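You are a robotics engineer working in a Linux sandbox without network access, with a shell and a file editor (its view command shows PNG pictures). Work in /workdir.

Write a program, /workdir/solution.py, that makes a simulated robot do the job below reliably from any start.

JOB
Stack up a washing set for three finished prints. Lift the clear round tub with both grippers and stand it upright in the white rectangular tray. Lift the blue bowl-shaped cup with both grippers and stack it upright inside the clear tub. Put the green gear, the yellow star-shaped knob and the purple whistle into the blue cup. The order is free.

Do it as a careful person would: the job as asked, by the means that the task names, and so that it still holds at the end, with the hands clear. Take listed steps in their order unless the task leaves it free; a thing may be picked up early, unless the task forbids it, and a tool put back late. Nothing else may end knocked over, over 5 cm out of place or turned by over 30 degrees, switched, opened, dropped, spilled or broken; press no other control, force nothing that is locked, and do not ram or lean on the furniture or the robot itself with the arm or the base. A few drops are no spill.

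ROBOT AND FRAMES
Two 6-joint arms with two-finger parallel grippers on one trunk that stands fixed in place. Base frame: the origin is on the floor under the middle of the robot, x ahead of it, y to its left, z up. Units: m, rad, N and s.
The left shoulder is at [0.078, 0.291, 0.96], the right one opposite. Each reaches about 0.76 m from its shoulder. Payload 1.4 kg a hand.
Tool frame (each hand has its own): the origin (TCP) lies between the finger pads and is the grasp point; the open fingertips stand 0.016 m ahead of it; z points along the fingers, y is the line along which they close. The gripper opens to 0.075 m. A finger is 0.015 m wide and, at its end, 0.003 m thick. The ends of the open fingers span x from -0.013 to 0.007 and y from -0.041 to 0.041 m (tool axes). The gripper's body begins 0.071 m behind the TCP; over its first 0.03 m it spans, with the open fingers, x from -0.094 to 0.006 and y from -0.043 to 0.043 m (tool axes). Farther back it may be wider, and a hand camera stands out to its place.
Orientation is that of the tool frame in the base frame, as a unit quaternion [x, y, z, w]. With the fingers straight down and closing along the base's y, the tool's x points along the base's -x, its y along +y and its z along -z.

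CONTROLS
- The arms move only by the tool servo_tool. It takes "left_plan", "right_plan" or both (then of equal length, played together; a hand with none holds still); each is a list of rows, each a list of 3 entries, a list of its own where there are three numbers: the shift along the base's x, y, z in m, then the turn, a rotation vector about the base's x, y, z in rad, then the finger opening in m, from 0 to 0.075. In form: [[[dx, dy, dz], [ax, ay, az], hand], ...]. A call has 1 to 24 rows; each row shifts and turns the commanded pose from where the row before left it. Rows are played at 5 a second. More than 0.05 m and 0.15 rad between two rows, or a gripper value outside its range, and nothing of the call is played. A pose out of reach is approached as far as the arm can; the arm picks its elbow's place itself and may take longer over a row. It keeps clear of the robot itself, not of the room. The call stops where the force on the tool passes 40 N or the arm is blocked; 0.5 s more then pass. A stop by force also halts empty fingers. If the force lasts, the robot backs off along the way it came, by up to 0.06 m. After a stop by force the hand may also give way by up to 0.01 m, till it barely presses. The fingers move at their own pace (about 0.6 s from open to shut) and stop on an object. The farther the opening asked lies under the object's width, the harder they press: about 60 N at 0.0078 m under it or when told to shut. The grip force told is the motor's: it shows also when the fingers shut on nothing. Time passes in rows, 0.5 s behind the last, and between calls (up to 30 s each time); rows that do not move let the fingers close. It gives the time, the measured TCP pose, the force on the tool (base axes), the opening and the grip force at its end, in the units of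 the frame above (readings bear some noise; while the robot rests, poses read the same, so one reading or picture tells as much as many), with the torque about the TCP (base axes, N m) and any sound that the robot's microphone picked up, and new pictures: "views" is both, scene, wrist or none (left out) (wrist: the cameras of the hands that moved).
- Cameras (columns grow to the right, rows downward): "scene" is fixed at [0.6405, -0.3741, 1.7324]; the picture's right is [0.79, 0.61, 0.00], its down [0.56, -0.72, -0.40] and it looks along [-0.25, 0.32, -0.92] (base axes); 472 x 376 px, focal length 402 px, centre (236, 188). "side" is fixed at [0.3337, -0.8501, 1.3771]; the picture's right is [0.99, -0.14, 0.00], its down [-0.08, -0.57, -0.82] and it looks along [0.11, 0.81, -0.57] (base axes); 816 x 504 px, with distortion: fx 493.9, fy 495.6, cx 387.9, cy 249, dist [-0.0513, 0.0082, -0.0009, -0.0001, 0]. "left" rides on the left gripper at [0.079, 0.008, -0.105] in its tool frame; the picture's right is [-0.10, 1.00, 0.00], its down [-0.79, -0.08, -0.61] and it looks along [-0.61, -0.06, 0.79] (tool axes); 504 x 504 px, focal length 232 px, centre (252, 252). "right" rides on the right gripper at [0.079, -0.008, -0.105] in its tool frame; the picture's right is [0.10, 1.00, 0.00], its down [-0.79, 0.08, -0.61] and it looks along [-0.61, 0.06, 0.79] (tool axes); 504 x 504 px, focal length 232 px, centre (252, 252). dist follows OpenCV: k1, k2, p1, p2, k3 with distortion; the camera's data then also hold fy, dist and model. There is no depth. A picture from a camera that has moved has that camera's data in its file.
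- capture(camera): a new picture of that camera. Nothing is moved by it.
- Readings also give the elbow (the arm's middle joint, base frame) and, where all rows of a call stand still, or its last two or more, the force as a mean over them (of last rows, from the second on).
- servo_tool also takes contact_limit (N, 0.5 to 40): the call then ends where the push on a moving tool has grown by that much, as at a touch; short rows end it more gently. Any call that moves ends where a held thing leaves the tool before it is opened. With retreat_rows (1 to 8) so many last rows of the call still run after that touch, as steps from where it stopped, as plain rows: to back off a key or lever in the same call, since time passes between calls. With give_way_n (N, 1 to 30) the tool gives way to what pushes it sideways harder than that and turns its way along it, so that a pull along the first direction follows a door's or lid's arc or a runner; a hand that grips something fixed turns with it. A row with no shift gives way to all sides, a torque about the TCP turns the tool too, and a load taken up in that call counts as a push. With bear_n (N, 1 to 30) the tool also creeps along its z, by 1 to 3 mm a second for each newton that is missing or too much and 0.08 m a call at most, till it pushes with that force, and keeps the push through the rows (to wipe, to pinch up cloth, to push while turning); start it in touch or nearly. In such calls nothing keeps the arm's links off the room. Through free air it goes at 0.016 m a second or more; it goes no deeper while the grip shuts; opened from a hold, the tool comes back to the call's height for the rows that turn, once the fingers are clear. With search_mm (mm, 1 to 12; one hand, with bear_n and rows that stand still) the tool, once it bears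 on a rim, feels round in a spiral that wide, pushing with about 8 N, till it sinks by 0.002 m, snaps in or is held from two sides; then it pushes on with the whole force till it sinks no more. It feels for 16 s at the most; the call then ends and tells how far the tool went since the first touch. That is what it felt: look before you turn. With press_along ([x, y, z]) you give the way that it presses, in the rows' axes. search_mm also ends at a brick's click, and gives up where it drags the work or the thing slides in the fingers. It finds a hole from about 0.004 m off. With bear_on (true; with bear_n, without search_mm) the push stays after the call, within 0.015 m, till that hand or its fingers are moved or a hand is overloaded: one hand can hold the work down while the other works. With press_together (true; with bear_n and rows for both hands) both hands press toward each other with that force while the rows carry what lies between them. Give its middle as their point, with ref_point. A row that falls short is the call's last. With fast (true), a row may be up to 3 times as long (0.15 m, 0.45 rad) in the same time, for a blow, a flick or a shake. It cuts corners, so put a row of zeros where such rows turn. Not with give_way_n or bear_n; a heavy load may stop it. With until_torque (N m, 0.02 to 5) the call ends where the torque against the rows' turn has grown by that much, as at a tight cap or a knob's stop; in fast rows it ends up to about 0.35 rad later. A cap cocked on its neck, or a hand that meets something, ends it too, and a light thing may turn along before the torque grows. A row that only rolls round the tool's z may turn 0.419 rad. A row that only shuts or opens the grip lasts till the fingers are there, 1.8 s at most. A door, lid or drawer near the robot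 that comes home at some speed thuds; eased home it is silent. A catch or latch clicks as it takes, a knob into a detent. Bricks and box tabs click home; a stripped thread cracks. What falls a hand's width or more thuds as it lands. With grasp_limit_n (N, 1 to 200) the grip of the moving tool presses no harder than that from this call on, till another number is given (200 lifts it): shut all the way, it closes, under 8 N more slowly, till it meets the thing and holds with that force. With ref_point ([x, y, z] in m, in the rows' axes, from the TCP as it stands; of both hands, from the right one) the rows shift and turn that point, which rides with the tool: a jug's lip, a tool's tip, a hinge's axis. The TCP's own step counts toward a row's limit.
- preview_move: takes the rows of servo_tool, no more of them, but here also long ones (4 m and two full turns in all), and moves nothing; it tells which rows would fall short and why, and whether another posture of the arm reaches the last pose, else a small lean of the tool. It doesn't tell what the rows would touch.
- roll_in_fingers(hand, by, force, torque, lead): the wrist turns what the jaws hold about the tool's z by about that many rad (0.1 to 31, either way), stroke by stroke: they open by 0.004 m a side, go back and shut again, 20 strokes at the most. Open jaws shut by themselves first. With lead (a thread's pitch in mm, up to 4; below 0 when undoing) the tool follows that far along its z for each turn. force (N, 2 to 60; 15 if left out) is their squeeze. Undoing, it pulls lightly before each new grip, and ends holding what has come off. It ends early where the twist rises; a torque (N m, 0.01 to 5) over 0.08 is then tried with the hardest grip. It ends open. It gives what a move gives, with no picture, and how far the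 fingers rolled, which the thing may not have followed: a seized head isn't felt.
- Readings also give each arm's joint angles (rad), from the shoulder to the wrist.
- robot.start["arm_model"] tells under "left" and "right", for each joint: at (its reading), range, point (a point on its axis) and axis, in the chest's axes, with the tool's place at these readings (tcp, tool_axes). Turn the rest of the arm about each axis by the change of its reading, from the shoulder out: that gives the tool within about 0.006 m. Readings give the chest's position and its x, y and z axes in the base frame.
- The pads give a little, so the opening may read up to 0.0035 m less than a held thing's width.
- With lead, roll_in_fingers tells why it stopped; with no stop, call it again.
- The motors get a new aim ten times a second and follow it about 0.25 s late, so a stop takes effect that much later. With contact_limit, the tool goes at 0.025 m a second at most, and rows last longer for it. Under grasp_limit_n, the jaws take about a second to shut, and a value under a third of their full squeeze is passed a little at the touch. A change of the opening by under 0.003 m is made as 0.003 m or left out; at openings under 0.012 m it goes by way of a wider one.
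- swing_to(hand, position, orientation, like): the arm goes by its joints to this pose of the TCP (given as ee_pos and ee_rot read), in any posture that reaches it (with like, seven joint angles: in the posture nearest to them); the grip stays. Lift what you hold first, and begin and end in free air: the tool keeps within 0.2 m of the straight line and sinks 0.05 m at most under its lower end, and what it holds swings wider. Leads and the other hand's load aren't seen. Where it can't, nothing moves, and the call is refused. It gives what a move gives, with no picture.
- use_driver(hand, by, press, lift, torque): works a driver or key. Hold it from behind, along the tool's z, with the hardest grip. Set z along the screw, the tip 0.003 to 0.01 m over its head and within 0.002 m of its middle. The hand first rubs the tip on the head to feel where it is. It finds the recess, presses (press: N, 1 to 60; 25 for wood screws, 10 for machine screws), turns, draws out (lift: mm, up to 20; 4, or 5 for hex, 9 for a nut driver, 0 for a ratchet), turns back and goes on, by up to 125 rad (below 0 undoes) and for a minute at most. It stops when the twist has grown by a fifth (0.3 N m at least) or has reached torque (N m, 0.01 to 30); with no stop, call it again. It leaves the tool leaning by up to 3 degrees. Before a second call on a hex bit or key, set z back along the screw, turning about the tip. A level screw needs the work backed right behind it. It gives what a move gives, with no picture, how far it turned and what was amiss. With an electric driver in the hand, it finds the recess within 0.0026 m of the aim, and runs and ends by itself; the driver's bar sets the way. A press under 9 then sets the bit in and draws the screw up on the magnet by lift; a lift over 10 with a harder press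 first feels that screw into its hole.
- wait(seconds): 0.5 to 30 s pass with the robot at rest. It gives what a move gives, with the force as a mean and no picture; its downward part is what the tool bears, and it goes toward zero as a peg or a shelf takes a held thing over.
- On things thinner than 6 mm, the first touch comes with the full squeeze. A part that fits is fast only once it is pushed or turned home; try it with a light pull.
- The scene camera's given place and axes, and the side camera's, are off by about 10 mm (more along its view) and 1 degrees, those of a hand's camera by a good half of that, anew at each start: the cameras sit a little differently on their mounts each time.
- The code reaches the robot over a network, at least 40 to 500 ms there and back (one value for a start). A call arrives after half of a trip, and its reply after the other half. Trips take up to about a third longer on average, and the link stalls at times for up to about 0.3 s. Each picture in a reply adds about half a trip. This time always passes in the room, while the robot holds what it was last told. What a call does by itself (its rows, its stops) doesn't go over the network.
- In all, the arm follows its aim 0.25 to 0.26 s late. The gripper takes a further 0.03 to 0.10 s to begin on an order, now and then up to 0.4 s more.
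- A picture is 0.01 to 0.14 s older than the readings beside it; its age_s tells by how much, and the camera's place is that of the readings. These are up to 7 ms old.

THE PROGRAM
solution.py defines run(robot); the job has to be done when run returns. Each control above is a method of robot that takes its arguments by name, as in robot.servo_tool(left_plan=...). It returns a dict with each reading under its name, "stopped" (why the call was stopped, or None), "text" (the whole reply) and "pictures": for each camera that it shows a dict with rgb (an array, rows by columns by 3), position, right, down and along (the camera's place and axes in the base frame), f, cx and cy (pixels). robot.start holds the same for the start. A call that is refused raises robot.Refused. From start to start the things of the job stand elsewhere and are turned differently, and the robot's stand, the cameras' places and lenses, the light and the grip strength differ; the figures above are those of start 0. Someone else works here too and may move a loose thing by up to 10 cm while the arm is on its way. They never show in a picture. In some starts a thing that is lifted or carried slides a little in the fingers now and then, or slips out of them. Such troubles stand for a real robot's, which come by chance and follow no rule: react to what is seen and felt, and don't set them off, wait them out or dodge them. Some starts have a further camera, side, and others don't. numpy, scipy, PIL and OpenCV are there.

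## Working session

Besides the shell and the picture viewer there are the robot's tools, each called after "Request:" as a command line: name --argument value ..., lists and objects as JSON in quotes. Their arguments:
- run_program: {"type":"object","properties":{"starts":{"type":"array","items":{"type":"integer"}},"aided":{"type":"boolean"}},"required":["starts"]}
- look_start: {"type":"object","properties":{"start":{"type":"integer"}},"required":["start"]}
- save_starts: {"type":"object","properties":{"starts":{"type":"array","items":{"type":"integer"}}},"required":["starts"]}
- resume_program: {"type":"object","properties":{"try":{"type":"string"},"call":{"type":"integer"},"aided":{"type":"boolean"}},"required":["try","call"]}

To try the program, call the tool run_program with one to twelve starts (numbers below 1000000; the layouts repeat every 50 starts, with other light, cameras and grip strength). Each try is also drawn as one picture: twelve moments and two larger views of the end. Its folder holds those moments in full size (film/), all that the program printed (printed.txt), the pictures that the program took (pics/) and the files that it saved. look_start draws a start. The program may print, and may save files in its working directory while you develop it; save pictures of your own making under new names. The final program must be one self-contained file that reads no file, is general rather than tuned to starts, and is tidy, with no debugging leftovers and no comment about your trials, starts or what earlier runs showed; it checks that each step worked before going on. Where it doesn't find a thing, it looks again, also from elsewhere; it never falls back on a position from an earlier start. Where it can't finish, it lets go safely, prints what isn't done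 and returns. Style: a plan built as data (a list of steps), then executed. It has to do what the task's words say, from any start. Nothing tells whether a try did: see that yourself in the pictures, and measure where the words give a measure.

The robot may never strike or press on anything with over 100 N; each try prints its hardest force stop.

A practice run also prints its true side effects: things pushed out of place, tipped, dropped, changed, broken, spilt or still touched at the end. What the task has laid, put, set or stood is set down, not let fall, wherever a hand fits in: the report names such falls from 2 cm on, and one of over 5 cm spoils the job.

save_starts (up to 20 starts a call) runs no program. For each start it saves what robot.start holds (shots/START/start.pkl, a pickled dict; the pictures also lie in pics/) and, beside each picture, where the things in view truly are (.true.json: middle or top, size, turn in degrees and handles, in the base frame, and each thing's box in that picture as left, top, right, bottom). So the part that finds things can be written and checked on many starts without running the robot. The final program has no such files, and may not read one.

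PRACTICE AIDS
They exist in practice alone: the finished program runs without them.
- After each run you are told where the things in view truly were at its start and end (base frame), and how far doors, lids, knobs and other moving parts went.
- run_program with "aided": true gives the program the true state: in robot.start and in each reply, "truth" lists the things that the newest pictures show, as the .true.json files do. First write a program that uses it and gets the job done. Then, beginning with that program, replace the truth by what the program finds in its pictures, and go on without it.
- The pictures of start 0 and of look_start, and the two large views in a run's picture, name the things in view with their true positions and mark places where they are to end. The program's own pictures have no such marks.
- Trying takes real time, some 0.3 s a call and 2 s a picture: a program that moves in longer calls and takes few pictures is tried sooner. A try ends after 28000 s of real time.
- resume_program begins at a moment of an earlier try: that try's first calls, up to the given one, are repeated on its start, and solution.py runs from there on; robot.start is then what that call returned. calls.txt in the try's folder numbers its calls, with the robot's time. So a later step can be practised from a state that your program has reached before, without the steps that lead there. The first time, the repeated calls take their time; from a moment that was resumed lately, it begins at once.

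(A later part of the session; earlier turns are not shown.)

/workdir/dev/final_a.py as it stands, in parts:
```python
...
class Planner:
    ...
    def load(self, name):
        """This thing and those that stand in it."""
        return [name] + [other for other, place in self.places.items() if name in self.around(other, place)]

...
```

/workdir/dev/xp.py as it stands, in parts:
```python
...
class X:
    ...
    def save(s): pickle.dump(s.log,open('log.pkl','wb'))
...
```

Request:
run_program --starts '[30,31,32,33,34,35,36,37,38,39]'

```text
start 30: the program ran to its end; ended at 382 s after 173 calls; force stops 0; side effects: none; picture: runs/024_start30/film.png
truly, at the start (base frame, m): wash tub middle [0.592, 0.009, 0.795], turned 113.0 degrees; done output tray top [0.525, -0.322, 0.753], turned -68.0 degrees; weighing cup middle [0.634, 0.234, 0.78], turned -30.0 degrees; wash tub top [0.592, 0.009, 0.752], turned 113.0 degrees; printed gear middle [0.466, 0.031, 0.759], turned -163.0 degrees; printed knob middle [0.456, -0.068, 0.763], turned 18.0 degrees; printed whistle middle [0.53, 0.133, 0.758], turned 96.0 degrees; output tray middle [0.525, -0.322, 0.77], turned -68.0 degrees
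truly, at the end (base frame, m): wash tub middle [0.503, -0.289, 0.799], turned 125.0 degrees; done output tray top [0.521, -0.319, 0.753], turned -67.0 degrees; weighing cup middle [0.505, -0.288, 0.788], turned -4.0 degrees; wash tub top [0.503, -0.289, 0.756], turned 125.0 degrees; printed gear middle [0.505, -0.288, 0.771], turned -138.0 degrees; printed knob middle [0.504, -0.288, 0.809], turned 59.0 degrees; printed whistle middle [0.507, -0.285, 0.788], turned -173.0 degrees; output tray middle [0.521, -0.319, 0.77], turned -67.0 degrees
truly, parts that move: hot air gun trigger slides from 0 (shut) to 6 (open) mm: -0 at the start, -0 to -0 on the way, -0 at the end; red roller wheel crush rib slides from 0 (shut) to 6 (open) mm: 0 at the start, 0 to 0 on the way, 0 at the end; white roller wheel crush rib slides from 0 (shut) to 6 (open) mm: 0 at the start, 0 to 0 on the way, 0 at the end; insert press power switch turns from -7 (shut) to 7 (open) degrees: -7 at the start, -7 to -7 on the way, -7 at the end; filament dryer material dial turns from 0 (shut) to 120 (open) degrees: 0 at the start, 0 to 0 on the way, 0 at the end; teal housing pilot wall slides from 0 (shut) to 6 (open) mm: 0 at the start, 0 to 0 on the way, 0 at the end
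stack the cup in the tub: the tub is not held
The washing set is stacked.

start 31: the program ran to its end; ended at 369 s after 162 calls; force stops 0; side effects: none; picture: runs/024_start31/film.png
truly, at the start (base frame, m): wash tub middle [0.547, -0.098, 0.795], turned -166.0 degrees; done output tray top [0.536, -0.32, 0.753], turned -28.0 degrees; weighing cup middle [0.61, 0.293, 0.78], turned -119.0 degrees; wash tub top [0.547, -0.098, 0.752], turned -166.0 degrees; printed gear middle [0.461, 0.104, 0.759], turned -3.0 degrees; printed knob middle [0.428, -0.136, 0.763], turned -15.0 degrees; printed whistle middle [0.562, 0.157, 0.758], turned 89.0 degrees; output tray middle [0.536, -0.32, 0.77], turned -28.0 degrees; desiccant pod middle [0.667, -0.155, 0.781], turned 80.0 degrees; ball bearing middle [0.658, -0.015, 0.753], turned 0.0 degrees
truly, at the end (base frame, m): wash tub middle [0.505, -0.301, 0.799], turned -162.0 degrees; done output tray top [0.538, -0.312, 0.753], turned -27.0 degrees; weighing cup middle [0.516, -0.297, 0.788], turned -95.0 degrees; wash tub top [0.505, -0.301, 0.756], turned -162.0 degrees; printed gear middle [0.51, -0.294, 0.771], turned 13.0 degrees; printed knob middle [0.502, -0.295, 0.809], turned 8.0 degrees; printed whistle middle [0.51, -0.296, 0.788], turned 160.0 degrees; output tray middle [0.538, -0.312, 0.77], turned -27.0 degrees
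truly, parts that move: hot air gun trigger slides from 0 (shut) to 6 (open) mm: -0 at the start, -0 to -0 on the way, -0 at the end; red roller wheel crush rib slides from 0 (shut) to 6 (open) mm: 0 at the start, 0 to 0 on the way, 0 at the end; yellow housing pilot wall slides from 0 (shut) to 6 (open) mm: 0 at the start, 0 to 0 on the way, 0 at the end; white roller wheel crush rib slides from 0 (shut) to 6 (open) mm: 0 at the start, 0 to 0 on the way, 0 at the end; teal housing pilot wall slides from 0 (shut) to 6 (open) mm: 0 at the start, 0 to 0 on the way, 0 at the end; insert press power switch turns from -7 (shut) to 7 (open) degrees: -7 at the start, -7 to -7 on the way, -7 at the end; filament dryer material dial turns from 0 (shut) to 120 (open) degrees: 0 at the start, 0 to 0 on the way, 0 at the end
The washing set is stacked.

start 32: the program ran to its end; ended at 303 s after 134 calls; force stops 0; side effects: none; picture: runs/024_start32/film.png
truly, at the start (base frame, m): wash tub middle [0.61, -0.081, 0.795], turned -90.0 degrees; done output tray top [0.534, -0.312, 0.753], turned 106.0 degrees; weighing cup middle [0.642, 0.154, 0.78], turned -132.0 degrees; wash tub top [0.61, -0.081, 0.752], turned -90.0 degrees; printed gear middle [0.607, 0.041, 0.759], turned 163.0 degrees; printed knob middle [0.485, -0.109, 0.763], turned -45.0 degrees; printed whistle middle [0.447, 0.086, 0.758], turned 82.0 degrees; output tray middle [0.534, -0.312, 0.77], turned 106.0 degrees
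truly, at the end (base frame, m): wash tub middle [0.52, -0.28, 0.799], turned -92.0 degrees; done output tray top [0.534, -0.312, 0.753], turned 106.0 degrees; weighing cup middle [0.525, -0.279, 0.788], turned -131.0 degrees; wash tub top [0.52, -0.28, 0.756], turned -92.0 degrees; printed gear middle [0.522, -0.284, 0.771], turned 163.0 degrees; printed knob middle [0.541, -0.279, 0.788], turned -61.0 degrees; printed whistle middle [0.514, -0.283, 0.778], turned 121.0 degrees; output tray middle [0.534, -0.312, 0.77], turned 106.0 degrees
truly, parts that move: teal housing pilot wall slides from 0 (shut) to 6 (open) mm: 0 at the start, 0 to 0 on the way, 0 at the end; hot air gun trigger slides from 0 (shut) to 6 (open) mm: -0 at the start, -0 to -0 on the way, -0 at the end; red roller wheel crush rib slides from 0 (shut) to 6 (open) mm: 0 at the start, 0 to 0 on the way, 0 at the end; white roller wheel crush rib slides from 0 (shut) to 6 (open) mm: 0 at the start, 0 to 0 on the way, 0 at the end; yellow housing pilot wall slides from 0 (shut) to 6 (open) mm: 0 at the start, 0 to 0 on the way, 0 at the end
The washing set is stacked.

start 33: the program ran to its end; ended at 266 s after 137 calls; force stops 0; side effects: none; picture: runs/024_start33/film.png
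truly, at the start (base frame, m): wash tub middle [0.571, -0.019, 0.795], turned -124.0 degrees; done output tray top [0.537, -0.276, 0.753], turned -18.0 degrees; weighing cup middle [0.606, 0.235, 0.78], turned -73.0 degrees; wash tub top [0.571, -0.019, 0.752], turned -124.0 degrees; printed gear middle [0.443, 0.078, 0.759], turned 170.0 degrees; printed knob middle [0.435, -0.069, 0.763], turned 161.0 degrees; printed whistle middle [0.442, 0.289, 0.758], turned -39.0 degrees; output tray middle [0.537, -0.276, 0.77], turned -18.0 degrees
truly, at the end (base frame, m): wash tub middle [0.501, -0.27, 0.799], turned -122.0 degrees; done output tray top [0.537, -0.276, 0.753], turned -18.0 degrees; weighing cup middle [0.507, -0.27, 0.788], turned -78.0 degrees; wash tub top [0.501, -0.27, 0.756], turned -122.0 degrees; printed gear middle [0.502, -0.272, 0.771], turned 162.0 degrees; printed knob middle [0.504, -0.267, 0.799], turned 160.0 degrees; printed whistle middle [0.511, -0.272, 0.778], turned -35.0 degrees; output tray middle [0.537, -0.276, 0.77], turned -18.0 degrees
truly, parts that move: hot air gun trigger slides from 0 (shut) to 6 (open) mm: -0 at the start, -0 to -0 on the way, -0 at the end; red roller wheel crush rib slides from 0 (shut) to 6 (open) mm: 0 at the start, 0 to 0 on the way, 0 at the end; yellow housing pilot wall slides from 0 (shut) to 6 (open) mm: 0 at the start, 0 to 0 on the way, 0 at the end; white roller wheel crush rib slides from 0 (shut) to 6 (open) mm: 0 at the start, 0 to 0 on the way, 0 at the end
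The washing set is stacked.

start 34: the program ran to its end; ended at 331 s after 173 calls; force stops 0; side effects: none; picture: runs/024_start34/film.png
truly, at the start (base frame, m): wash tub middle [0.629, -0.113, 0.795], turned -143.0 degrees; done output tray top [0.569, -0.298, 0.753], turned 2.0 degrees; weighing cup middle [0.64, 0.08, 0.78], turned -40.0 degrees; wash tub top [0.629, -0.113, 0.752], turned -143.0 degrees; printed gear middle [0.433, 0.081, 0.759], turned 128.0 degrees; printed knob middle [0.432, -0.017, 0.763], turned -41.0 degrees; printed whistle middle [0.528, 0.131, 0.758], turned -114.0 degrees; output tray middle [0.569, -0.298, 0.77], turned 2.0 degrees
truly, at the end (base frame, m): wash tub middle [0.532, -0.304, 0.799], turned -143.0 degrees; done output tray top [0.565, -0.299, 0.753], turned 2.0 degrees; weighing cup middle [0.533, -0.303, 0.788], turned -16.0 degrees; wash tub top [0.532, -0.304, 0.756], turned -143.0 degrees; printed gear middle [0.537, -0.304, 0.771], turned 153.0 degrees; printed knob middle [0.538, -0.301, 0.809], turned -15.0 degrees; printed whistle middle [0.529, -0.303, 0.788], turned -34.0 degrees; output tray middle [0.565, -0.299, 0.77], turned 2.0 degrees
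truly, parts that move: red roller wheel crush rib slides from 0 (shut) to 6 (open) mm: 0 at the start, 0 to 0 on the way, 0 at the end; insert press power switch turns from -7 (shut) to 7 (open) degrees: -7 at the start, -7 to -7 on the way, -7 at the end; white roller wheel crush rib slides from 0 (shut) to 6 (open) mm: 0 at the start, 0 to 0 on the way, 0 at the end; hot air gun trigger slides from 0 (shut) to 6 (open) mm: -0 at the start, -0 to -0 on the way, -0 at the end
The washing set is stacked.

start 35: the program ran to its end; ended at 342 s after 171 calls; force stops 0; side effects: none; picture: runs/024_start35/film.png
truly, at the start (base frame, m): wash tub middle [0.657, -0.016, 0.795], turned -11.0 degrees; done output tray top [0.575, -0.314, 0.753], turned 111.0 degrees; weighing cup middle [0.563, 0.21, 0.78], turned 169.0 degrees; wash tub top [0.657, -0.016, 0.752], turned -11.0 degrees; printed gear middle [0.486, 0.096, 0.759], turned 179.0 degrees; printed knob middle [0.629, -0.133, 0.763], turned -20.0 degrees; printed whistle middle [0.587, 0.101, 0.758], turned -77.0 degrees; output tray middle [0.575, -0.314, 0.77], turned 111.0 degrees
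truly, at the end (base frame, m): wash tub middle [0.558, -0.281, 0.799], turned -10.0 degrees; done output tray top [0.575, -0.311, 0.753], turned 112.0 degrees; weighing cup middle [0.56, -0.283, 0.788], turned -175.0 degrees; wash tub top [0.558, -0.281, 0.756], turned -10.0 degrees; printed gear middle [0.563, -0.281, 0.771], turned -167.0 degrees; printed knob middle [0.563, -0.284, 0.809], turned -7.0 degrees; printed whistle middle [0.551, -0.285, 0.788], turned -43.0 degrees; output tray middle [0.575, -0.311, 0.77], turned 112.0 degrees
truly, parts that move: teal housing pilot wall slides from 0 (shut) to 6 (open) mm: 0 at the start, 0 to 0 on the way, 0 at the end; yellow housing pilot wall slides from 0 (shut) to 6 (open) mm: 0 at the start, 0 to 0 on the way, 0 at the end; red roller wheel crush rib slides from 0 (shut) to 6 (open) mm: 0 at the start, 0 to 0 on the way, 0 at the end; white roller wheel crush rib slides from 0 (shut) to 6 (open) mm: 0 at the start, 0 to 0 on the way, 0 at the end
The washing set is stacked.

start 36: the program ran to its end; ended at 329 s after 151 calls; force stops 0; side effects: none; picture: runs/024_start36/film.png
truly, at the start (base frame, m): wash tub middle [0.684, -0.002, 0.795], turned 88.0 degrees; done output tray top [0.565, -0.244, 0.753], turned 91.0 degrees; weighing cup middle [0.627, 0.263, 0.78], turned 11.0 degrees; wash tub top [0.684, -0.002, 0.752], turned 88.0 degrees; printed gear middle [0.507, 0.066, 0.759], turned 146.0 degrees; printed knob middle [0.607, 0.101, 0.763], turned -174.0 degrees; printed whistle middle [0.516, 0.172, 0.758], turned -19.0 degrees; output tray middle [0.565, -0.244, 0.77], turned 91.0 degrees
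truly, at the end (base frame, m): wash tub middle [0.559, -0.207, 0.799], turned 85.0 degrees; done output tray top [0.565, -0.244, 0.753], turned 91.0 degrees; weighing cup middle [0.564, -0.206, 0.788], turned 18.0 degrees; wash tub top [0.559, -0.207, 0.756], turned 85.0 degrees; printed gear middle [0.567, -0.208, 0.771], turned 151.0 degrees; printed knob middle [0.568, -0.205, 0.809], turned -162.0 degrees; printed whistle middle [0.569, -0.209, 0.788], turned 5.0 degrees; output tray middle [0.565, -0.244, 0.77], turned 91.0 degrees
truly, parts that move: hot air gun trigger slides from 0 (shut) to 6 (open) mm: -0 at the start, -0 to -0 on the way, -0 at the end; red roller wheel crush rib slides from 0 (shut) to 6 (open) mm: 0 at the start, 0 to 0 on the way, 0 at the end; white roller wheel crush rib slides from 0 (shut) to 6 (open) mm: 0 at the start, 0 to 0 on the way, 0 at the end; insert press power switch turns from -7 (shut) to 7 (open) degrees: -7 at the start, -7 to -7 on the way, -7 at the end; filament dryer material dial turns from 0 (shut) to 120 (open) degrees: 0 at the start, 0 to 0 on the way, 0 at the end; teal housing pilot wall slides from 0 (shut) to 6 (open) mm: 0 at the start, 0 to 0 on the way, 0 at the end
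put the gear into the cup: the gear is not held
The washing set is stacked.

start 37: the program ran to its end; ended at 310 s after 139 calls; force stops 0; side effects: none; picture: runs/024_start37/film.png
truly, at the start (base frame, m): wash tub middle [0.572, 0.043, 0.795], turned 70.0 degrees; done output tray top [0.571, -0.215, 0.753], turned -9.0 degrees; weighing cup middle [0.618, 0.296, 0.78], turned 18.0 degrees; wash tub top [0.572, 0.043, 0.752], turned 70.0 degrees; printed gear middle [0.45, 0.243, 0.759], turned 142.0 degrees; printed knob middle [0.417, 0.03, 0.763], turned -87.0 degrees; printed whistle middle [0.539, 0.39, 0.758], turned -12.0 degrees; output tray middle [0.571, -0.215, 0.77], turned -9.0 degrees
truly, at the end (base frame, m): wash tub middle [0.54, -0.215, 0.799], turned 72.0 degrees; done output tray top [0.571, -0.215, 0.753], turned -9.0 degrees; weighing cup middle [0.547, -0.218, 0.788], turned 25.0 degrees; wash tub top [0.54, -0.215, 0.756], turned 72.0 degrees; printed gear middle [0.548, -0.213, 0.771], turned 149.0 degrees; printed knob middle [0.535, -0.229, 0.788], turned -87.0 degrees; printed whistle middle [0.556, -0.212, 0.78], turned -40.0 degrees; output tray middle [0.571, -0.215, 0.77], turned -9.0 degrees
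truly, parts that move: hot air gun trigger slides from 0 (shut) to 6 (open) mm: -0 at the start, -0 to -0 on the way, -0 at the end; red roller wheel crush rib slides from 0 (shut) to 6 (open) mm: 0 at the start, 0 to 0 on the way, 0 at the end; white roller wheel crush rib slides from 0 (shut) to 6 (open) mm: 0 at the start, 0 to 0 on the way, 0 at the end; insert press power switch turns from -7 (shut) to 7 (open) degrees: -7 at the start, -7 to -7 on the way, -7 at the end; filament dryer material dial turns from 0 (shut) to 120 (open) degrees: 0 at the start, 0 to 0 on the way, 0 at the end; yellow housing pilot wall slides from 0 (shut) to 6 (open) mm: 0 at the start, 0 to 0 on the way, 0 at the end
The washing set is stacked.

start 38: the program ran to its end; ended at 433 s after 188 calls; force stops 0; side effects: none; picture: runs/024_start38/film.png
truly, at the start (base frame, m): wash tub middle [0.658, -0.062, 0.795], turned 5.0 degrees; done output tray top [0.577, -0.305, 0.753], turned -20.0 degrees; weighing cup middle [0.591, 0.158, 0.78], turned 10.0 degrees; wash tub top [0.658, -0.062, 0.752], turned 5.0 degrees; printed gear middle [0.676, 0.068, 0.759], turned 179.0 degrees; printed knob middle [0.491, -0.142, 0.763], turned 87.0 degrees; printed whistle middle [0.477, 0.148, 0.758], turned -111.0 degrees; output tray middle [0.577, -0.305, 0.77], turned -20.0 degrees
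truly, at the end (base frame, m): wash tub middle [0.545, -0.292, 0.799], turned 7.0 degrees; done output tray top [0.58, -0.3, 0.753], turned -19.0 degrees; weighing cup middle [0.548, -0.288, 0.788], turned 27.0 degrees; wash tub top [0.545, -0.292, 0.756], turned 7.0 degrees; printed gear middle [0.552, -0.284, 0.771], turned -165.0 degrees; printed knob middle [0.549, -0.285, 0.809], turned 89.0 degrees; printed whistle middle [0.55, -0.283, 0.788], turned -114.0 degrees; output tray middle [0.58, -0.3, 0.77], turned -19.0 degrees
truly, parts that move: yellow housing pilot wall slides from 0 (shut) to 6 (open) mm: 0 at the start, 0 to 0 on the way, 0 at the end; red roller wheel crush rib slides from 0 (shut) to 6 (open) mm: 0 at the start, 0 to 0 on the way, 0 at the end; white roller wheel crush rib slides from 0 (shut) to 6 (open) mm: 0 at the start, 0 to 0 on the way, 0 at the end; teal housing pilot wall slides from 0 (shut) to 6 (open) mm: 0 at the start, 0 to 0 on the way, 0 at the end
put the gear into the cup: no way within the arms' reach is free
put the gear into the cup: no way within the arms' reach is free
The washing set is stacked.

start 39: the program ran to its end; ended at 267 s after 131 calls; force stops 0; side effects: none; picture: runs/024_start39/film.png
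truly, at the start (base frame, m): wash tub middle [0.604, -0.009, 0.795], turned -176.0 degrees; done output tray top [0.545, -0.253, 0.753], turned -72.0 degrees; weighing cup middle [0.47, 0.285, 0.78], turned 29.0 degrees; wash tub top [0.604, -0.009, 0.752], turned -176.0 degrees; printed gear middle [0.494, 0.081, 0.759], turned 2.0 degrees; printed knob middle [0.446, -0.039, 0.763], turned 48.0 degrees; printed whistle middle [0.471, 0.173, 0.758], turned 174.0 degrees; output tray middle [0.545, -0.253, 0.77], turned -72.0 degrees
truly, at the end (base frame, m): wash tub middle [0.534, -0.22, 0.799], turned -172.0 degrees; done output tray top [0.545, -0.253, 0.753], turned -72.0 degrees; weighing cup middle [0.537, -0.22, 0.788], turned 45.0 degrees; wash tub top [0.534, -0.22, 0.756], turned -172.0 degrees; printed gear middle [0.534, -0.218, 0.771], turned 18.0 degrees; printed knob middle [0.538, -0.215, 0.809], turned 67.0 degrees; printed whistle middle [0.544, -0.216, 0.788], turned -171.0 degrees; output tray middle [0.545, -0.253, 0.77], turned -72.0 degrees
truly, parts that move: hot air gun trigger slides from 0 (shut) to 6 (open) mm: -0 at the start, -0 to -0 on the way, -0 at the end; red roller wheel crush rib slides from 0 (shut) to 6 (open) mm: 0 at the start, 0 to 0 on the way, 0 at the end; white roller wheel crush rib slides from 0 (shut) to 6 (open) mm: 0 at the start, 0 to 0 on the way, 0 at the end; filament dryer material dial turns from 0 (shut) to 120 (open) degrees: 0 at the start, 0 to 0 on the way, 0 at the end
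The washing set is stacked.
```

```bash
cd /workdir; cmp solution.py dev/final_a.py && cmp solution.py runs/024_start30/solution.py && echo same; python3 - <<'E'
import numpy as np
# start: tray0(x,y,yaw), tray1, tub, cup, gear, knob, whistle (from the run's report)
D={30:((.525,-.322,-68),(.521,-.319,-67),(.503,-.289,.799),(.505,-.288,.788),(.505,-.288,.771),(.504,-.288,.809),(.507,-.285,.788)),
31:((.536,-.32,-28),(.538,-.312,-27),(.505,-.301,.799),(.516,-.297,.788),(.51,-.294,.771),(.502,-.295,.809),(.51,-.296,.788)),
32:((.534,-.312,106),(.534,-.312,106),(.52,-.28,.799),(.525,-.279,.788),(.522,-.284,.771),(.541,-.279,.788),(.514,-.283,.778)),
33:((.537,-.276,-18),(.537,-.276,-18),(.501,-.27,.799),(.507,-.27,.788),(.502,-.272,.771),(.504,-.267,.799),(.511,-.272,.778)),
34:((.569,-.298,2),(.565,-.299,2),(.532,-.304,.799),(.533,-.303,.788),(.537,-.304,.771),(.538,-.301,.809),(.529,-.303,.788)),
35:((.575,-.314,111),(.575,-.311,112),(.558,-.281,.799),(.56,-.283,.788),(.563,-.281,.771),(.563,-.284,.809),(.551,-.285,.788)),
36:((.565,-.244,91),(.565,-.244,91),(.559,-.207,.799),(.564,-.206,.788),(.567,-.208,.771),(.568,-.205,.809),(.569,-.209,.788)),
37:((.571,-.215,-9),(.571,-.215,-9),(.54,-.215,.799),(.547,-.218,.788),(.548,-.213,.771),(.535,-.229,.788),(.556,-.212,.78)),
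38:((.577,-.305,-20),(.58,-.3,-19),(.545,-.292,.799),(.548,-.288,.788),(.552,-.284,.771),(.549,-.285,.809),(.55,-.283,.788)),
39:((.545,-.253,-72),(.545,-.253,-72),(.534,-.22,.799),(.537,-.22,.788),(.534,-.218,.771),(.538,-.215,.809),(.544,-.216,.788))}
for s,(t0,t1,tub,cup,*P) in D.items():
    a=np.radians(t1[2]); d=np.subtract(tub[:2],t1[:2]); u=np.abs([d@[np.cos(a),np.sin(a)],d@[-np.sin(a),np.cos(a)]])
    print(s,'tray moved %.0f mm'%(1e3*np.hypot(t1[0]-t0[0],t1[1]-t0[1])),'| tub to tray wall',np.round((np.array([.12,.08])-u-.06)*1e3),'| cup off tub axis %.0f'%(1e3*np.hypot(cup[0]-tub[0],cup[1]-tub[1])),'| prints off cup axis',[round(1e3*np.hypot(p[0]-cup[0],p[1]-cup[1])) for p in P],'middle below rim',[round(1e3*(cup[2]+.03-p[2])) for p in P])
E
for s in 30 36 38; do echo "== $s"; ls runs/024_start$s/film; done; head -5 runs/024_start36/calls.txt | cut -c1-250; grep -i -l -E "thud|left the tool|stopped" runs/024_*/calls.txt
```

```text
same
30 tray moved 5 mm | tub to tray wall [25. 15.] | cup off tub axis 2 | prints off cup axis [0, 1, 4] middle below rim [47, 9, 30]
31 tray moved 8 mm | tub to tray wall [26. 15.] | cup off tub axis 12 | prints off cup axis [7, 14, 6] middle below rim [47, 9, 30]
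32 tray moved 0 mm | tub to tray wall [25. 15.] | cup off tub axis 5 | prints off cup axis [6, 16, 12] middle below rim [47, 30, 40]
33 tray moved 0 mm | tub to tray wall [24. 15.] | cup off tub axis 6 | prints off cup axis [5, 4, 4] middle below rim [47, 19, 40]
34 tray moved 4 mm | tub to tray wall [27. 16.] | cup off tub axis 1 | prints off cup axis [4, 5, 4] middle below rim [47, 9, 30]
35 tray moved 3 mm | tub to tray wall [26. 15.] | cup off tub axis 3 | prints off cup axis [4, 3, 9] middle below rim [47, 9, 30]
36 tray moved 0 mm | tub to tray wall [23. 15.] | cup off tub axis 5 | prints off cup axis [4, 4, 6] middle below rim [47, 9, 30]
37 tray moved 0 mm | tub to tray wall [29. 15.] | cup off tub axis 8 | prints off cup axis [5, 16, 11] middle below rim [47, 30, 38]
38 tray moved 6 mm | tub to tray wall [24. 16.] | cup off tub axis 5 | prints off cup axis [6, 3, 5] middle below rim [47, 9, 30]
39 tray moved 0 mm | tub to tray wall [25. 20.] | cup off tub axis 3 | prints off cup axis [4, 5, 8] middle below rim [47, 9, 30]
== 30
00_0s.png
01_24s.png
02_46s.png
03_73s.png
04_94s.png
05_127s.png
06_162s.png
07_201s.png
08_233s.png
09_286s.png
10_349s.png
11_382s.png
== 36
00_0s.png
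01_24s.png
02_42s.png
03_61s.png
04_88s.png
05_111s.png
06_135s.png
07_174s.png
08_208s.png
09_242s.png
10_285s.png
11_329s.png
== 38
00_0s.png
01_24s.png
02_62s.png
03_113s.png
04_145s.png
05_174s.png
06_200s.png
07_245s.png
08_285s.png
09_349s.png
10_373s.png
11_433s.png
1 3.8 s servo_tool
2 4.2 s capture
3 4.7 s capture
4 8.8 s servo_tool
5 9.8 s swing_to
```

```bash
cd /workdir; python3 - <<'E'
import glob,json,re
from PIL import Image, ImageDraw
W=Image.new('RGB',(5*300,2*300))
for i,s in enumerate(range(30,40)):
    f=sorted(glob.glob(f'runs/024_start{s}/pics/*scene.png'))[-1]
    import numpy as np
    a=np.array(Image.open(f).convert('RGB')).astype(int)
    j=json.load(open(f[:-4]+'.json'))
    tub={30:(.503,-.289),31:(.505,-.301),32:(.52,-.28),33:(.501,-.27),34:(.532,-.304),35:(.558,-.281),36:(.559,-.207),37:(.54,-.215),38:(.545,-.292),39:(.534,-.22)}[s]
    if i==0: print(j)
    j=j.get('camera',j)
    d=np.array([*tub,.79])-j['position']; z=d@j['along']; u=j['cx']+j['f']*(d@j['right'])/z; v=j['cy']+j['f']*(d@j['down'])/z
    im=Image.open(f).convert('RGB').crop((int(u-75),int(v-75),int(u+75),int(v+75))).resize((300,300),Image.BICUBIC)
    ImageDraw.Draw(im).text((4,4),str(s),fill='yellow'); W.paste(im,(300*(i%5),300*(i//5)))
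W.save('v/ends_024.png')
E
```

```text
{'position': [0.7602, -0.1411, 1.7891], 'right': [0.3852, 0.9229, 0.0], 'down': [0.8635, -0.3604, -0.3529], 'along': [-0.3257, 0.1359, -0.9356], 'f': 452.1, 'cx': 236.0, 'cy': 188.0, 'age_s': 0.079}
```

View /workdir/v/ends_024.png

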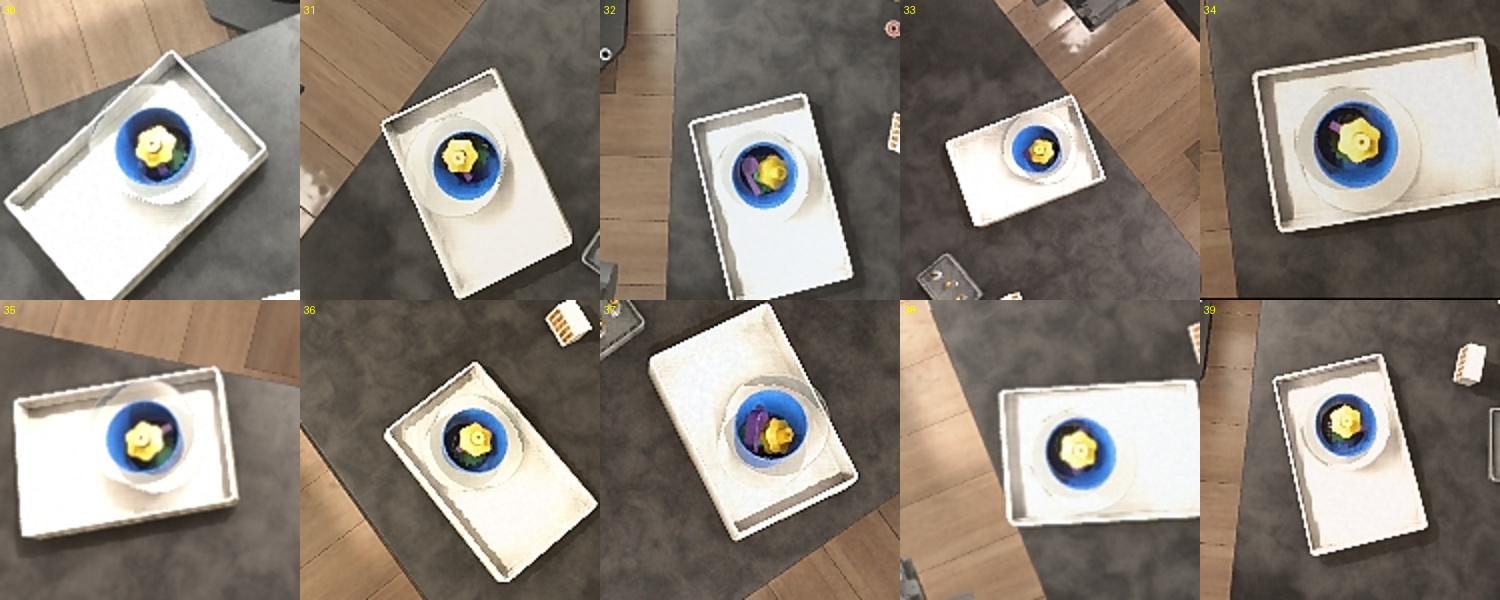

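```bash
cd /workdir; for s in 30 36 38; do echo "== $s"; ls runs/024_start$s/pics | grep png | tr '\n' ' '; echo; done; sed -n 17,50p runs/024_start36/calls.txt | tr '\n' ';'; echo; sed -n 60,125p runs/024_start30/calls.txt | tr '\n' ';'; echo; sed -n 17,50p runs/024_start38/calls.txt | tr '\n' ';'
```

```text
== 30
000_left.png 000_right.png 000_scene.png 000_side.png 002_left.png 003_right.png 008_scene.png 010_left.png 013_left.png 017_right.png 020_right.png 023_scene.png 025_left.png 031_left.png 039_left.png 052_scene.png 056_left.png 064_left.png 076_scene.png 080_left.png 088_left.png 100_scene.png 104_left.png 118_scene.png 120_left.png 130_scene.png 132_left.png 137_left.png 138_right.png 145_left.png 146_right.png 154_scene.png 157_right.png 167_scene.png 170_left.png 171_right.png 180_left.png 181_right.png 193_scene.png 196_right.png 206_scene.png 
== 36
000_left.png 000_right.png 000_scene.png 000_side.png 002_left.png 003_right.png 008_scene.png 010_left.png 013_left.png 017_right.png 020_right.png 023_scene.png 027_left.png 038_scene.png 042_left.png 050_left.png 060_scene.png 064_left.png 072_left.png 083_scene.png 086_left.png 094_left.png 106_scene.png 110_left.png 122_scene.png 125_right.png 135_scene.png 138_left.png 139_right.png 148_left.png 149_right.png 159_scene.png 162_left.png 163_right.png 171_left.png 172_right.png 184_scene.png 
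== 38
000_left.png 000_right.png 000_scene.png 000_side.png 002_left.png 003_right.png 008_scene.png 010_left.png 013_left.png 017_right.png 019_right.png 022_scene.png 023_scene.png 024_scene.png 028_left.png 039_scene.png 043_left.png 060_scene.png 063_left.png 071_left.png 081_scene.png 084_left.png 091_left.png 099_scene.png 102_left.png 110_left.png 119_scene.png 122_left.png 133_scene.png 135_right.png 145_scene.png 148_left.png 149_right.png 156_left.png 157_right.png 165_scene.png 168_right.png 178_scene.png 181_left.png 182_right.png 190_left.png 191_right.png 201_scene.png 204_right.png 213_scene.png 
17 36.7 s servo_tool;18 37.1 s capture;19 42.2 s servo_tool;20 43.9 s servo_tool;21 44.3 s capture;22 46.5 s servo_tool;23 48.3 s servo_tool;24 51.1 s servo_tool;25 52.8 s servo_tool;26 54.8 s servo_tool;27 56.9 s servo_tool;28 61.1 s servo_tool;29 61.5 s capture;30 65.7 s servo_tool;31 67.3 s servo_tool;32 67.6 s capture;33 69.8 s servo_tool;34 71.6 s servo_tool;35 74.0 s servo_tool;36 77.1 s servo_tool;37 81.3 s servo_tool;38 81.7 s capture;39 83.2 s servo_tool;40 84.5 s servo_tool;41 87.5 s servo_tool;42 89.2 s servo_tool;43 91.2 s servo_tool;44 93.2 s servo_tool;45 97.5 s servo_tool;46 97.8 s capture;47 102.4 s servo_tool;48 104.1 s servo_tool;49 104.5 s capture;50 106.6 s servo_tool;
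60 132.9 s servo_tool;61 134.5 s servo_tool;62 134.9 s capture;63 136.9 s servo_tool;64 138.9 s servo_tool;65 141.1 s servo_tool;66 144.7 s servo_tool;67 150.5 s servo_tool;68 151.9 s servo_tool;69 152.3 s capture;70 154.0 s servo_tool;71 155.3 s servo_tool;72 156.5 s servo_tool;73 157.7 s servo_tool;74 160.7 s servo_tool;75 162.5 s servo_tool;76 164.5 s servo_tool;77 166.1 s servo_tool;78 170.3 s servo_tool;79 170.6 s capture;80 178.7 s servo_tool;81 180.0 s servo_tool;82 180.3 s capture;83 182.5 s servo_tool;84 184.3 s servo_tool;85 185.5 s servo_tool;86 186.7 s servo_tool;87 189.7 s servo_tool;88 195.3 s servo_tool;89 196.9 s servo_tool;90 199.0 s servo_tool;91 201.0 s servo_tool;92 202.6 s servo_tool;93 206.7 s servo_tool;94 207.0 s capture;95 217.0 s servo_tool;96 217.3 s capture;97 219.2 s servo_tool;98 221.2 s servo_tool;99 223.4 s servo_tool;100 225.1 s servo_tool;101 227.1 s servo_tool;102 228.5 s servo_tool;103 233.1 s servo_tool;104 233.4 s capture;105 237.8 s servo_tool;106 238.1 s capture;107 242.7 s servo_tool;108 254.5 s servo_tool;109 255.7 s servo_tool;110 256.1 s capture;111 256.7 s capture;112 258.8 s servo_tool;113 260.6 s servo_tool;114 263.5 s servo_tool;115 267.1 s servo_tool;116 270.4 s servo_tool;117 270.7 s capture;118 271.3 s capture;119 272.7 s servo_tool;120 276.2 s servo_tool;121 277.6 s servo_tool;122 279.6 s servo_tool;123 281.1 s servo_tool;124 285.9 s servo_tool;125 286.2 s capture;
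17 31.4 s servo_tool;18 31.6 s capture;19 61.7 s capture;20 91.8 s capture;21 100.1 s servo_tool;22 101.1 s servo_tool;23 101.2 s capture;24 102.9 s servo_tool;25 104.5 s servo_tool;26 106.9 s servo_tool;27 108.5 s servo_tool;28 109.9 s servo_tool;29 111.7 s servo_tool;30 113.1 s servo_tool;31 117.5 s servo_tool;32 117.6 s capture;33 123.5 s servo_tool;34 125.1 s servo_tool;35 125.2 s capture;36 126.8 s servo_tool;37 128.4 s servo_tool;38 131.0 s servo_tool;39 134.4 s servo_tool;40 135.4 s servo_tool;41 139.2 s servo_tool;42 140.2 s servo_tool;43 141.2 s servo_tool;44 145.0 s servo_tool;45 146.2 s servo_tool;46 148.0 s servo_tool;47 149.8 s servo_tool;48 153.8 s servo_tool;49 153.9 s capture;50 160.4 s servo_tool;
```

```bash
cd /workdir; python3 - <<'E'
from PIL import Image, ImageDraw
rows=[('30',['118_scene','120_left','130_scene']),('36',['023_scene','027_left','038_scene']),('38',['022_scene','028_left','039_scene'])]
W=Image.new('RGB',(3*472,3*376))
for r,(s,ns) in enumerate(rows):
    for c,n in enumerate(ns):
        im=Image.open(f'runs/024_start{s}/pics/{n}.png').convert('RGB')
        if 'scene' not in n: im=im.crop((16,40,488,416))
        ImageDraw.Draw(im).text((4,4),f'{s} {n}',fill='yellow'); W.paste(im,(472*c,376*r))
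W.save('v/setbacks_024.png')
E
```

```text
(no output)
```

View /workdir/v/setbacks_024.png

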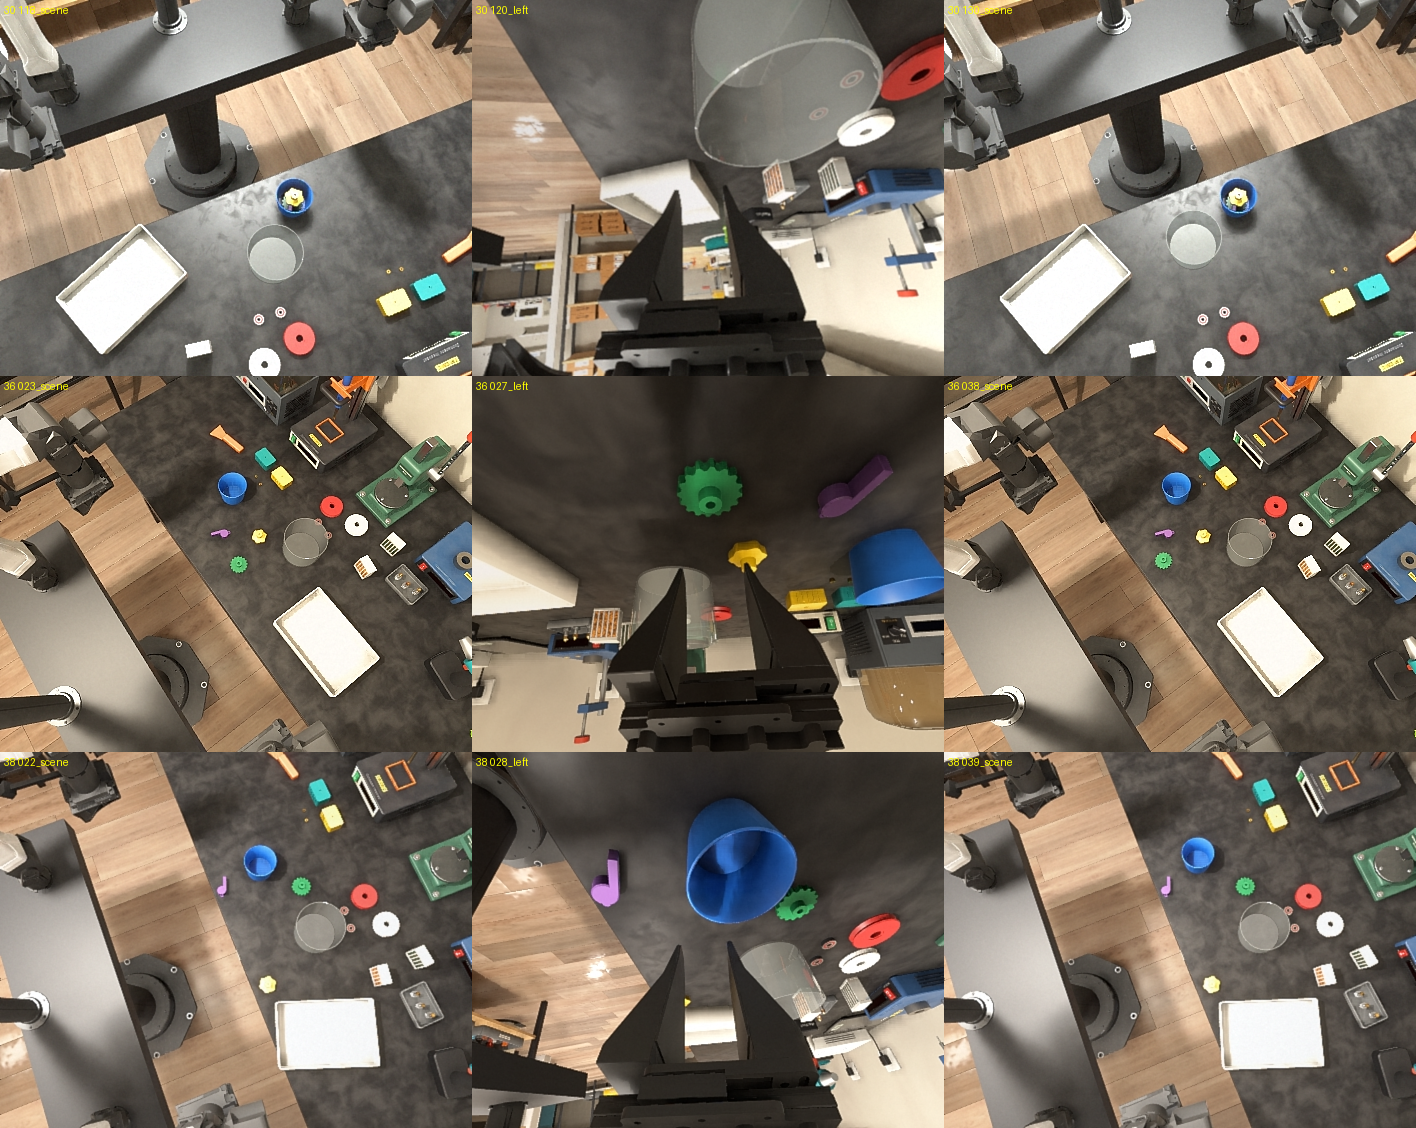

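```bash
cd /workdir; cat dev/mc.py; grep -n "def map_bench" -A32 src/p2_vision.py; grep -n "class Bench" -A22 src/p2_vision.py; grep -n "class Camera" -A22 src/p2_vision.py; ls runs/024_start38/pics | head -12
```

```text
import sys,time,pickle
exec(''.join(open(f'/workdir/src/{f}.py').read() for f in('p1_geometry','p2_vision','p3_model','p4_planning')))
np.set_printoptions(precision=3,suppress=True,linewidth=170)
START,LAY=pickle.load(open('/workdir/dev/lay2.pkl','rb'))
def desc(m):
    g=[]
    for h,G in m.grips.items():
        hd=heading_of(np.cross(G.axes[:,1],UP)); R=about(2,-hd)@G.axes
        g.append(f'{h[0]} h{np.degrees(hd):.0f} t{np.degrees(np.arcsin(R[0,2])):.0f} l{np.degrees(np.arcsin(R[2,1])):.0f}')
    return f"{'slide' if m.height is None else 'carry'} {m.name} {m.start[:2]}->{m.goal[:2]} z{(m.goal[2]-.75)*1000:.0f} T{np.degrees(m.goal[3]):.0f} {g} c{m.cost:.1f}"
def shove(P,n,rng,seed):
    for _ in range(200):
        p=foot(P.places[n])+rng.uniform(.04,.1)*level(rng.uniform(0,7))
        if P.room(p+np.linspace(0,1,8)[:,None,None]*outline(n,P.places[n]),P.load(n)).min()>.001 and (seed<1000 or P.room(p+outline(n,P.places[n]),P.load(n)).min()<.012) and P.model.bench.from_edge(p)>min(THINGS[n].radius,.07)+.005 and min(reach(h,p) for h in SIDE)<.72 and not P.around(n,p): return P.supposing(n,p)
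    return P
def sim(seed):
    rng=np.random.default_rng(seed); s=seed%20; pl,b,mean=LAY[s]; M=Model(START); M.mean=LAY[rng.integers(20)][2].copy(); M.bench=Bench(*b)
    P=Planner(M,{n:p+np.r_[rng.normal(0,.002,2),0] for n,p in pl.items()}); home=None; out=[]; bad=None; worst=0; t0=time.time(); count=0
    event=rng.integers(8) if seed>=20 else -1
    for n,into in[('gear','cup'),('whistle','cup'),('knob','cup'),('cup','tub'),('tub','tray')]:
        for k in range(8):
            mv=P.next_move(n,into)
            if mv is None: mv=P.clearing(n,into); out.append('shove CLEARING '+(mv.name if mv else 'none'))
            if mv is None or k==7: bad=f'NONE {n} k{k} '+str({a:b for a,b in P.places.items()}); break
            count+=1
            if count-1==event:
                who=mv.name if rng.random()<.6 or not mv.into else mv.into; P=shove(P,who,rng,seed); out.append(f'shove {who} {P.places[who]}'); continue
            if mv.name=='tray' and home is None: home=P.places['tray'].copy()
            out.append(desc(mv)); worst=max(worst,mv.cost); P=P.supposing(mv.name,mv.goal+np.r_[rng.normal(0,.004,2)*(not mv.into),0,0])
            if mv.into: break
        if bad: break
        if n in PRINTS: del P.places[n]
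    if not bad and home is not None:
        mv=P.bring('tray',home); bad=None if mv else f'NONE home {P.places["tray"]} {home}'
    return seed,bad,worst,count,out,time.time()-t0
if __name__=='__main__':
    from multiprocessing import Pool
    seeds=eval(sys.argv[1]); R=[]
    for r in Pool(2).imap_unordered(sim,seeds): R.append(r); print(r[0],round(r[5]),end="; ",file=sys.stderr,flush=True)
    for seed,bad,worst,count,out,t in R:
        if len(R)<5: print(*out,sep='\n')
        if bad or worst>40 or any('CLEAR' in o for o in out): print(seed,seed%20,f'{worst:.0f}',[o for o in out if 'shove' in o],(bad or max(out,key=lambda o:float(o.split(' c')[-1]) if 'shove' not in o else 0)).replace('array','')[:330])
    print('fails',sum(bool(r[1]) for r in R),'of',len(R),'moves',np.mean([r[3] for r in R]),'worst',np.quantile([r[2] for r in R],[.5,.9,1]),'t',np.mean([r[5] for r in R]))
331:def map_bench(picture, camera, places):
332-    """Clutter is coloured, or has edges that are lighter than the bench, which shadows have not."""
333-    inward, edge = find_edge(picture, camera, places)
334-    ground = np.log(cv2.medianBlur(np.uint8(np.minimum(picture.rgb.mean(2), 255)), 41) + 15.0)
335-    darkest = np.maximum(cv2.erode(picture.light, np.ones((3, 3))), ground - 0.1)
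336-    busy = np.uint8((cv2.dilate(picture.light, np.ones((3, 3))) - darkest > 0.33) | (picture.hsv[..., 1] > 0.25))
337-    ours = np.zeros_like(busy)
338-    for name, place in places.items():
339-        fill_hull(ours, camera.project(placed(THINGS[name].corners, place)))
340-    busy[(cv2.dilate(ours, np.ones((9, 9))) > 0) | (cv2.dilate(picture.hidden, np.ones((9, 9))) > 0)] = 0
341-    grid = bench_grid(CLUTTER_CELL, BENCH + 0.01)
342-    cells = np.uint8(sample(busy, camera.project(grid), 0) * (grid @ inward > edge + 0.02))
343-    _, labels, boxes, _ = cv2.connectedComponentsWithStats(cv2.morphologyEx(cells, cv2.MORPH_CLOSE, np.ones((3, 3))))
344-    clear = (labels == 0) | (boxes[labels, 4] <= 8)
345-    return Bench(inward, edge, np.minimum(cv2.distanceTransform(np.uint8(clear), cv2.DIST_L2, 5) * CLUTTER_CELL, 1))
346-
347-
348-def fit_mount(picture, mount, opening):
349-    """A hand camera's true place in the tool frame, from its dark fingers before a lighter ground."""
350-    z = np.linspace(-0.04, 0.012, 24)
351-    points, ahead, beside = [], [], []
352-    for side in (-1, 1):
353-        for edge, facing in ((1, side), (2, -side)):
354-            points.append(finger_edges(side, opening, z)[edge])
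355-            ahead.append(finger_edges(side, opening, z + 0.002)[edge])
356-            beside.append(points[-1] + [0, 0.002 * facing, 0])
357-        points.append(np.tile([0.005, side * (opening / 2 + 0.001), FINGER_TIP], (4, 1)))
358-        ahead.append(points[-1] + [0, 0.002, 0])
359-        beside.append(points[-1] + [0, 0, 0.002])
360-    points, ahead, beside = np.vstack(points), np.vstack(ahead), np.vstack(beside)
361-    error, spread = np.zeros(6), np.diag([0.006] * 3 + [deg(0.35)] * 3) ** 2
362-    for span in (26, 16, 10, 6, 3, 2):
363-        camera = mount.nudged(error)
301:class Bench:
302-    """The bench's front edge, and for each cell the distance to the nearest thing that has no part in the job."""
303-    inward: np.ndarray
304-    edge: float
305-    clutter: np.ndarray
306-
307-    def from_edge(self, points):
308-        return points @ self.inward - self.edge
309-
310-    def from_clutter(self, points):
311-        cells = np.clip(((points[..., :2] - WORKSPACE[0]) / CLUTTER_CELL).astype(int), 0,
312-                        np.array(self.clutter.shape) - 1)
313-        return self.clutter[cells[..., 0], cells[..., 1]]
314-
315-
316-def find_edge(picture, camera, places):
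317-    """The line that best parts the wooden floor from the bench, a little before the nearest thing."""
318-    cells = bench_grid(CLUTTER_CELL, BENCH)
319-    cells = cells[picture.shows(camera.project(cells))]
320-    floor = sample(picture.within(FLOOR_HUES, 0.12), camera.project(cells), 0) - 0.4
321-    lines = []
322-    for inward in level(deg(np.arange(-70, 71))):
323-        nearest = min(foot(place) @ inward for place in places.values())
10:class Camera:
11-    position: np.ndarray
12-    axes: np.ndarray
13-    focal: float
14-    centre: np.ndarray
15-
16-    @classmethod
17-    def of(cls, picture):
18-        axes = Rotation.from_matrix(np.c_[picture["right"], picture["down"], picture["along"]]).as_matrix()
19-        return cls(np.array(picture["position"], float), axes, picture["f"],
20-                   np.array([picture["cx"], picture["cy"]]) - 0.5)
21-
22-    def nudged(self, error):
23-        return replace(self, position=self.position + error[:3], axes=turn(error[3:]) @ self.axes)
24-
25-    def riding_on(self, position, axes):
26-        return replace(self, position=position + axes @ self.position, axes=axes @ self.axes)
27-
28-    def depth(self, points):
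29-        return (points - self.position) @ self.axes[:, 2]
30-
31-    def project(self, points):
32-        seen = (points - self.position) @ self.axes
000_left.json
000_left.png
000_right.json
000_right.png
000_scene.json
000_scene.png
000_side.json
000_side.png
002_left.json
002_left.png
003_right.json
003_right.png
```

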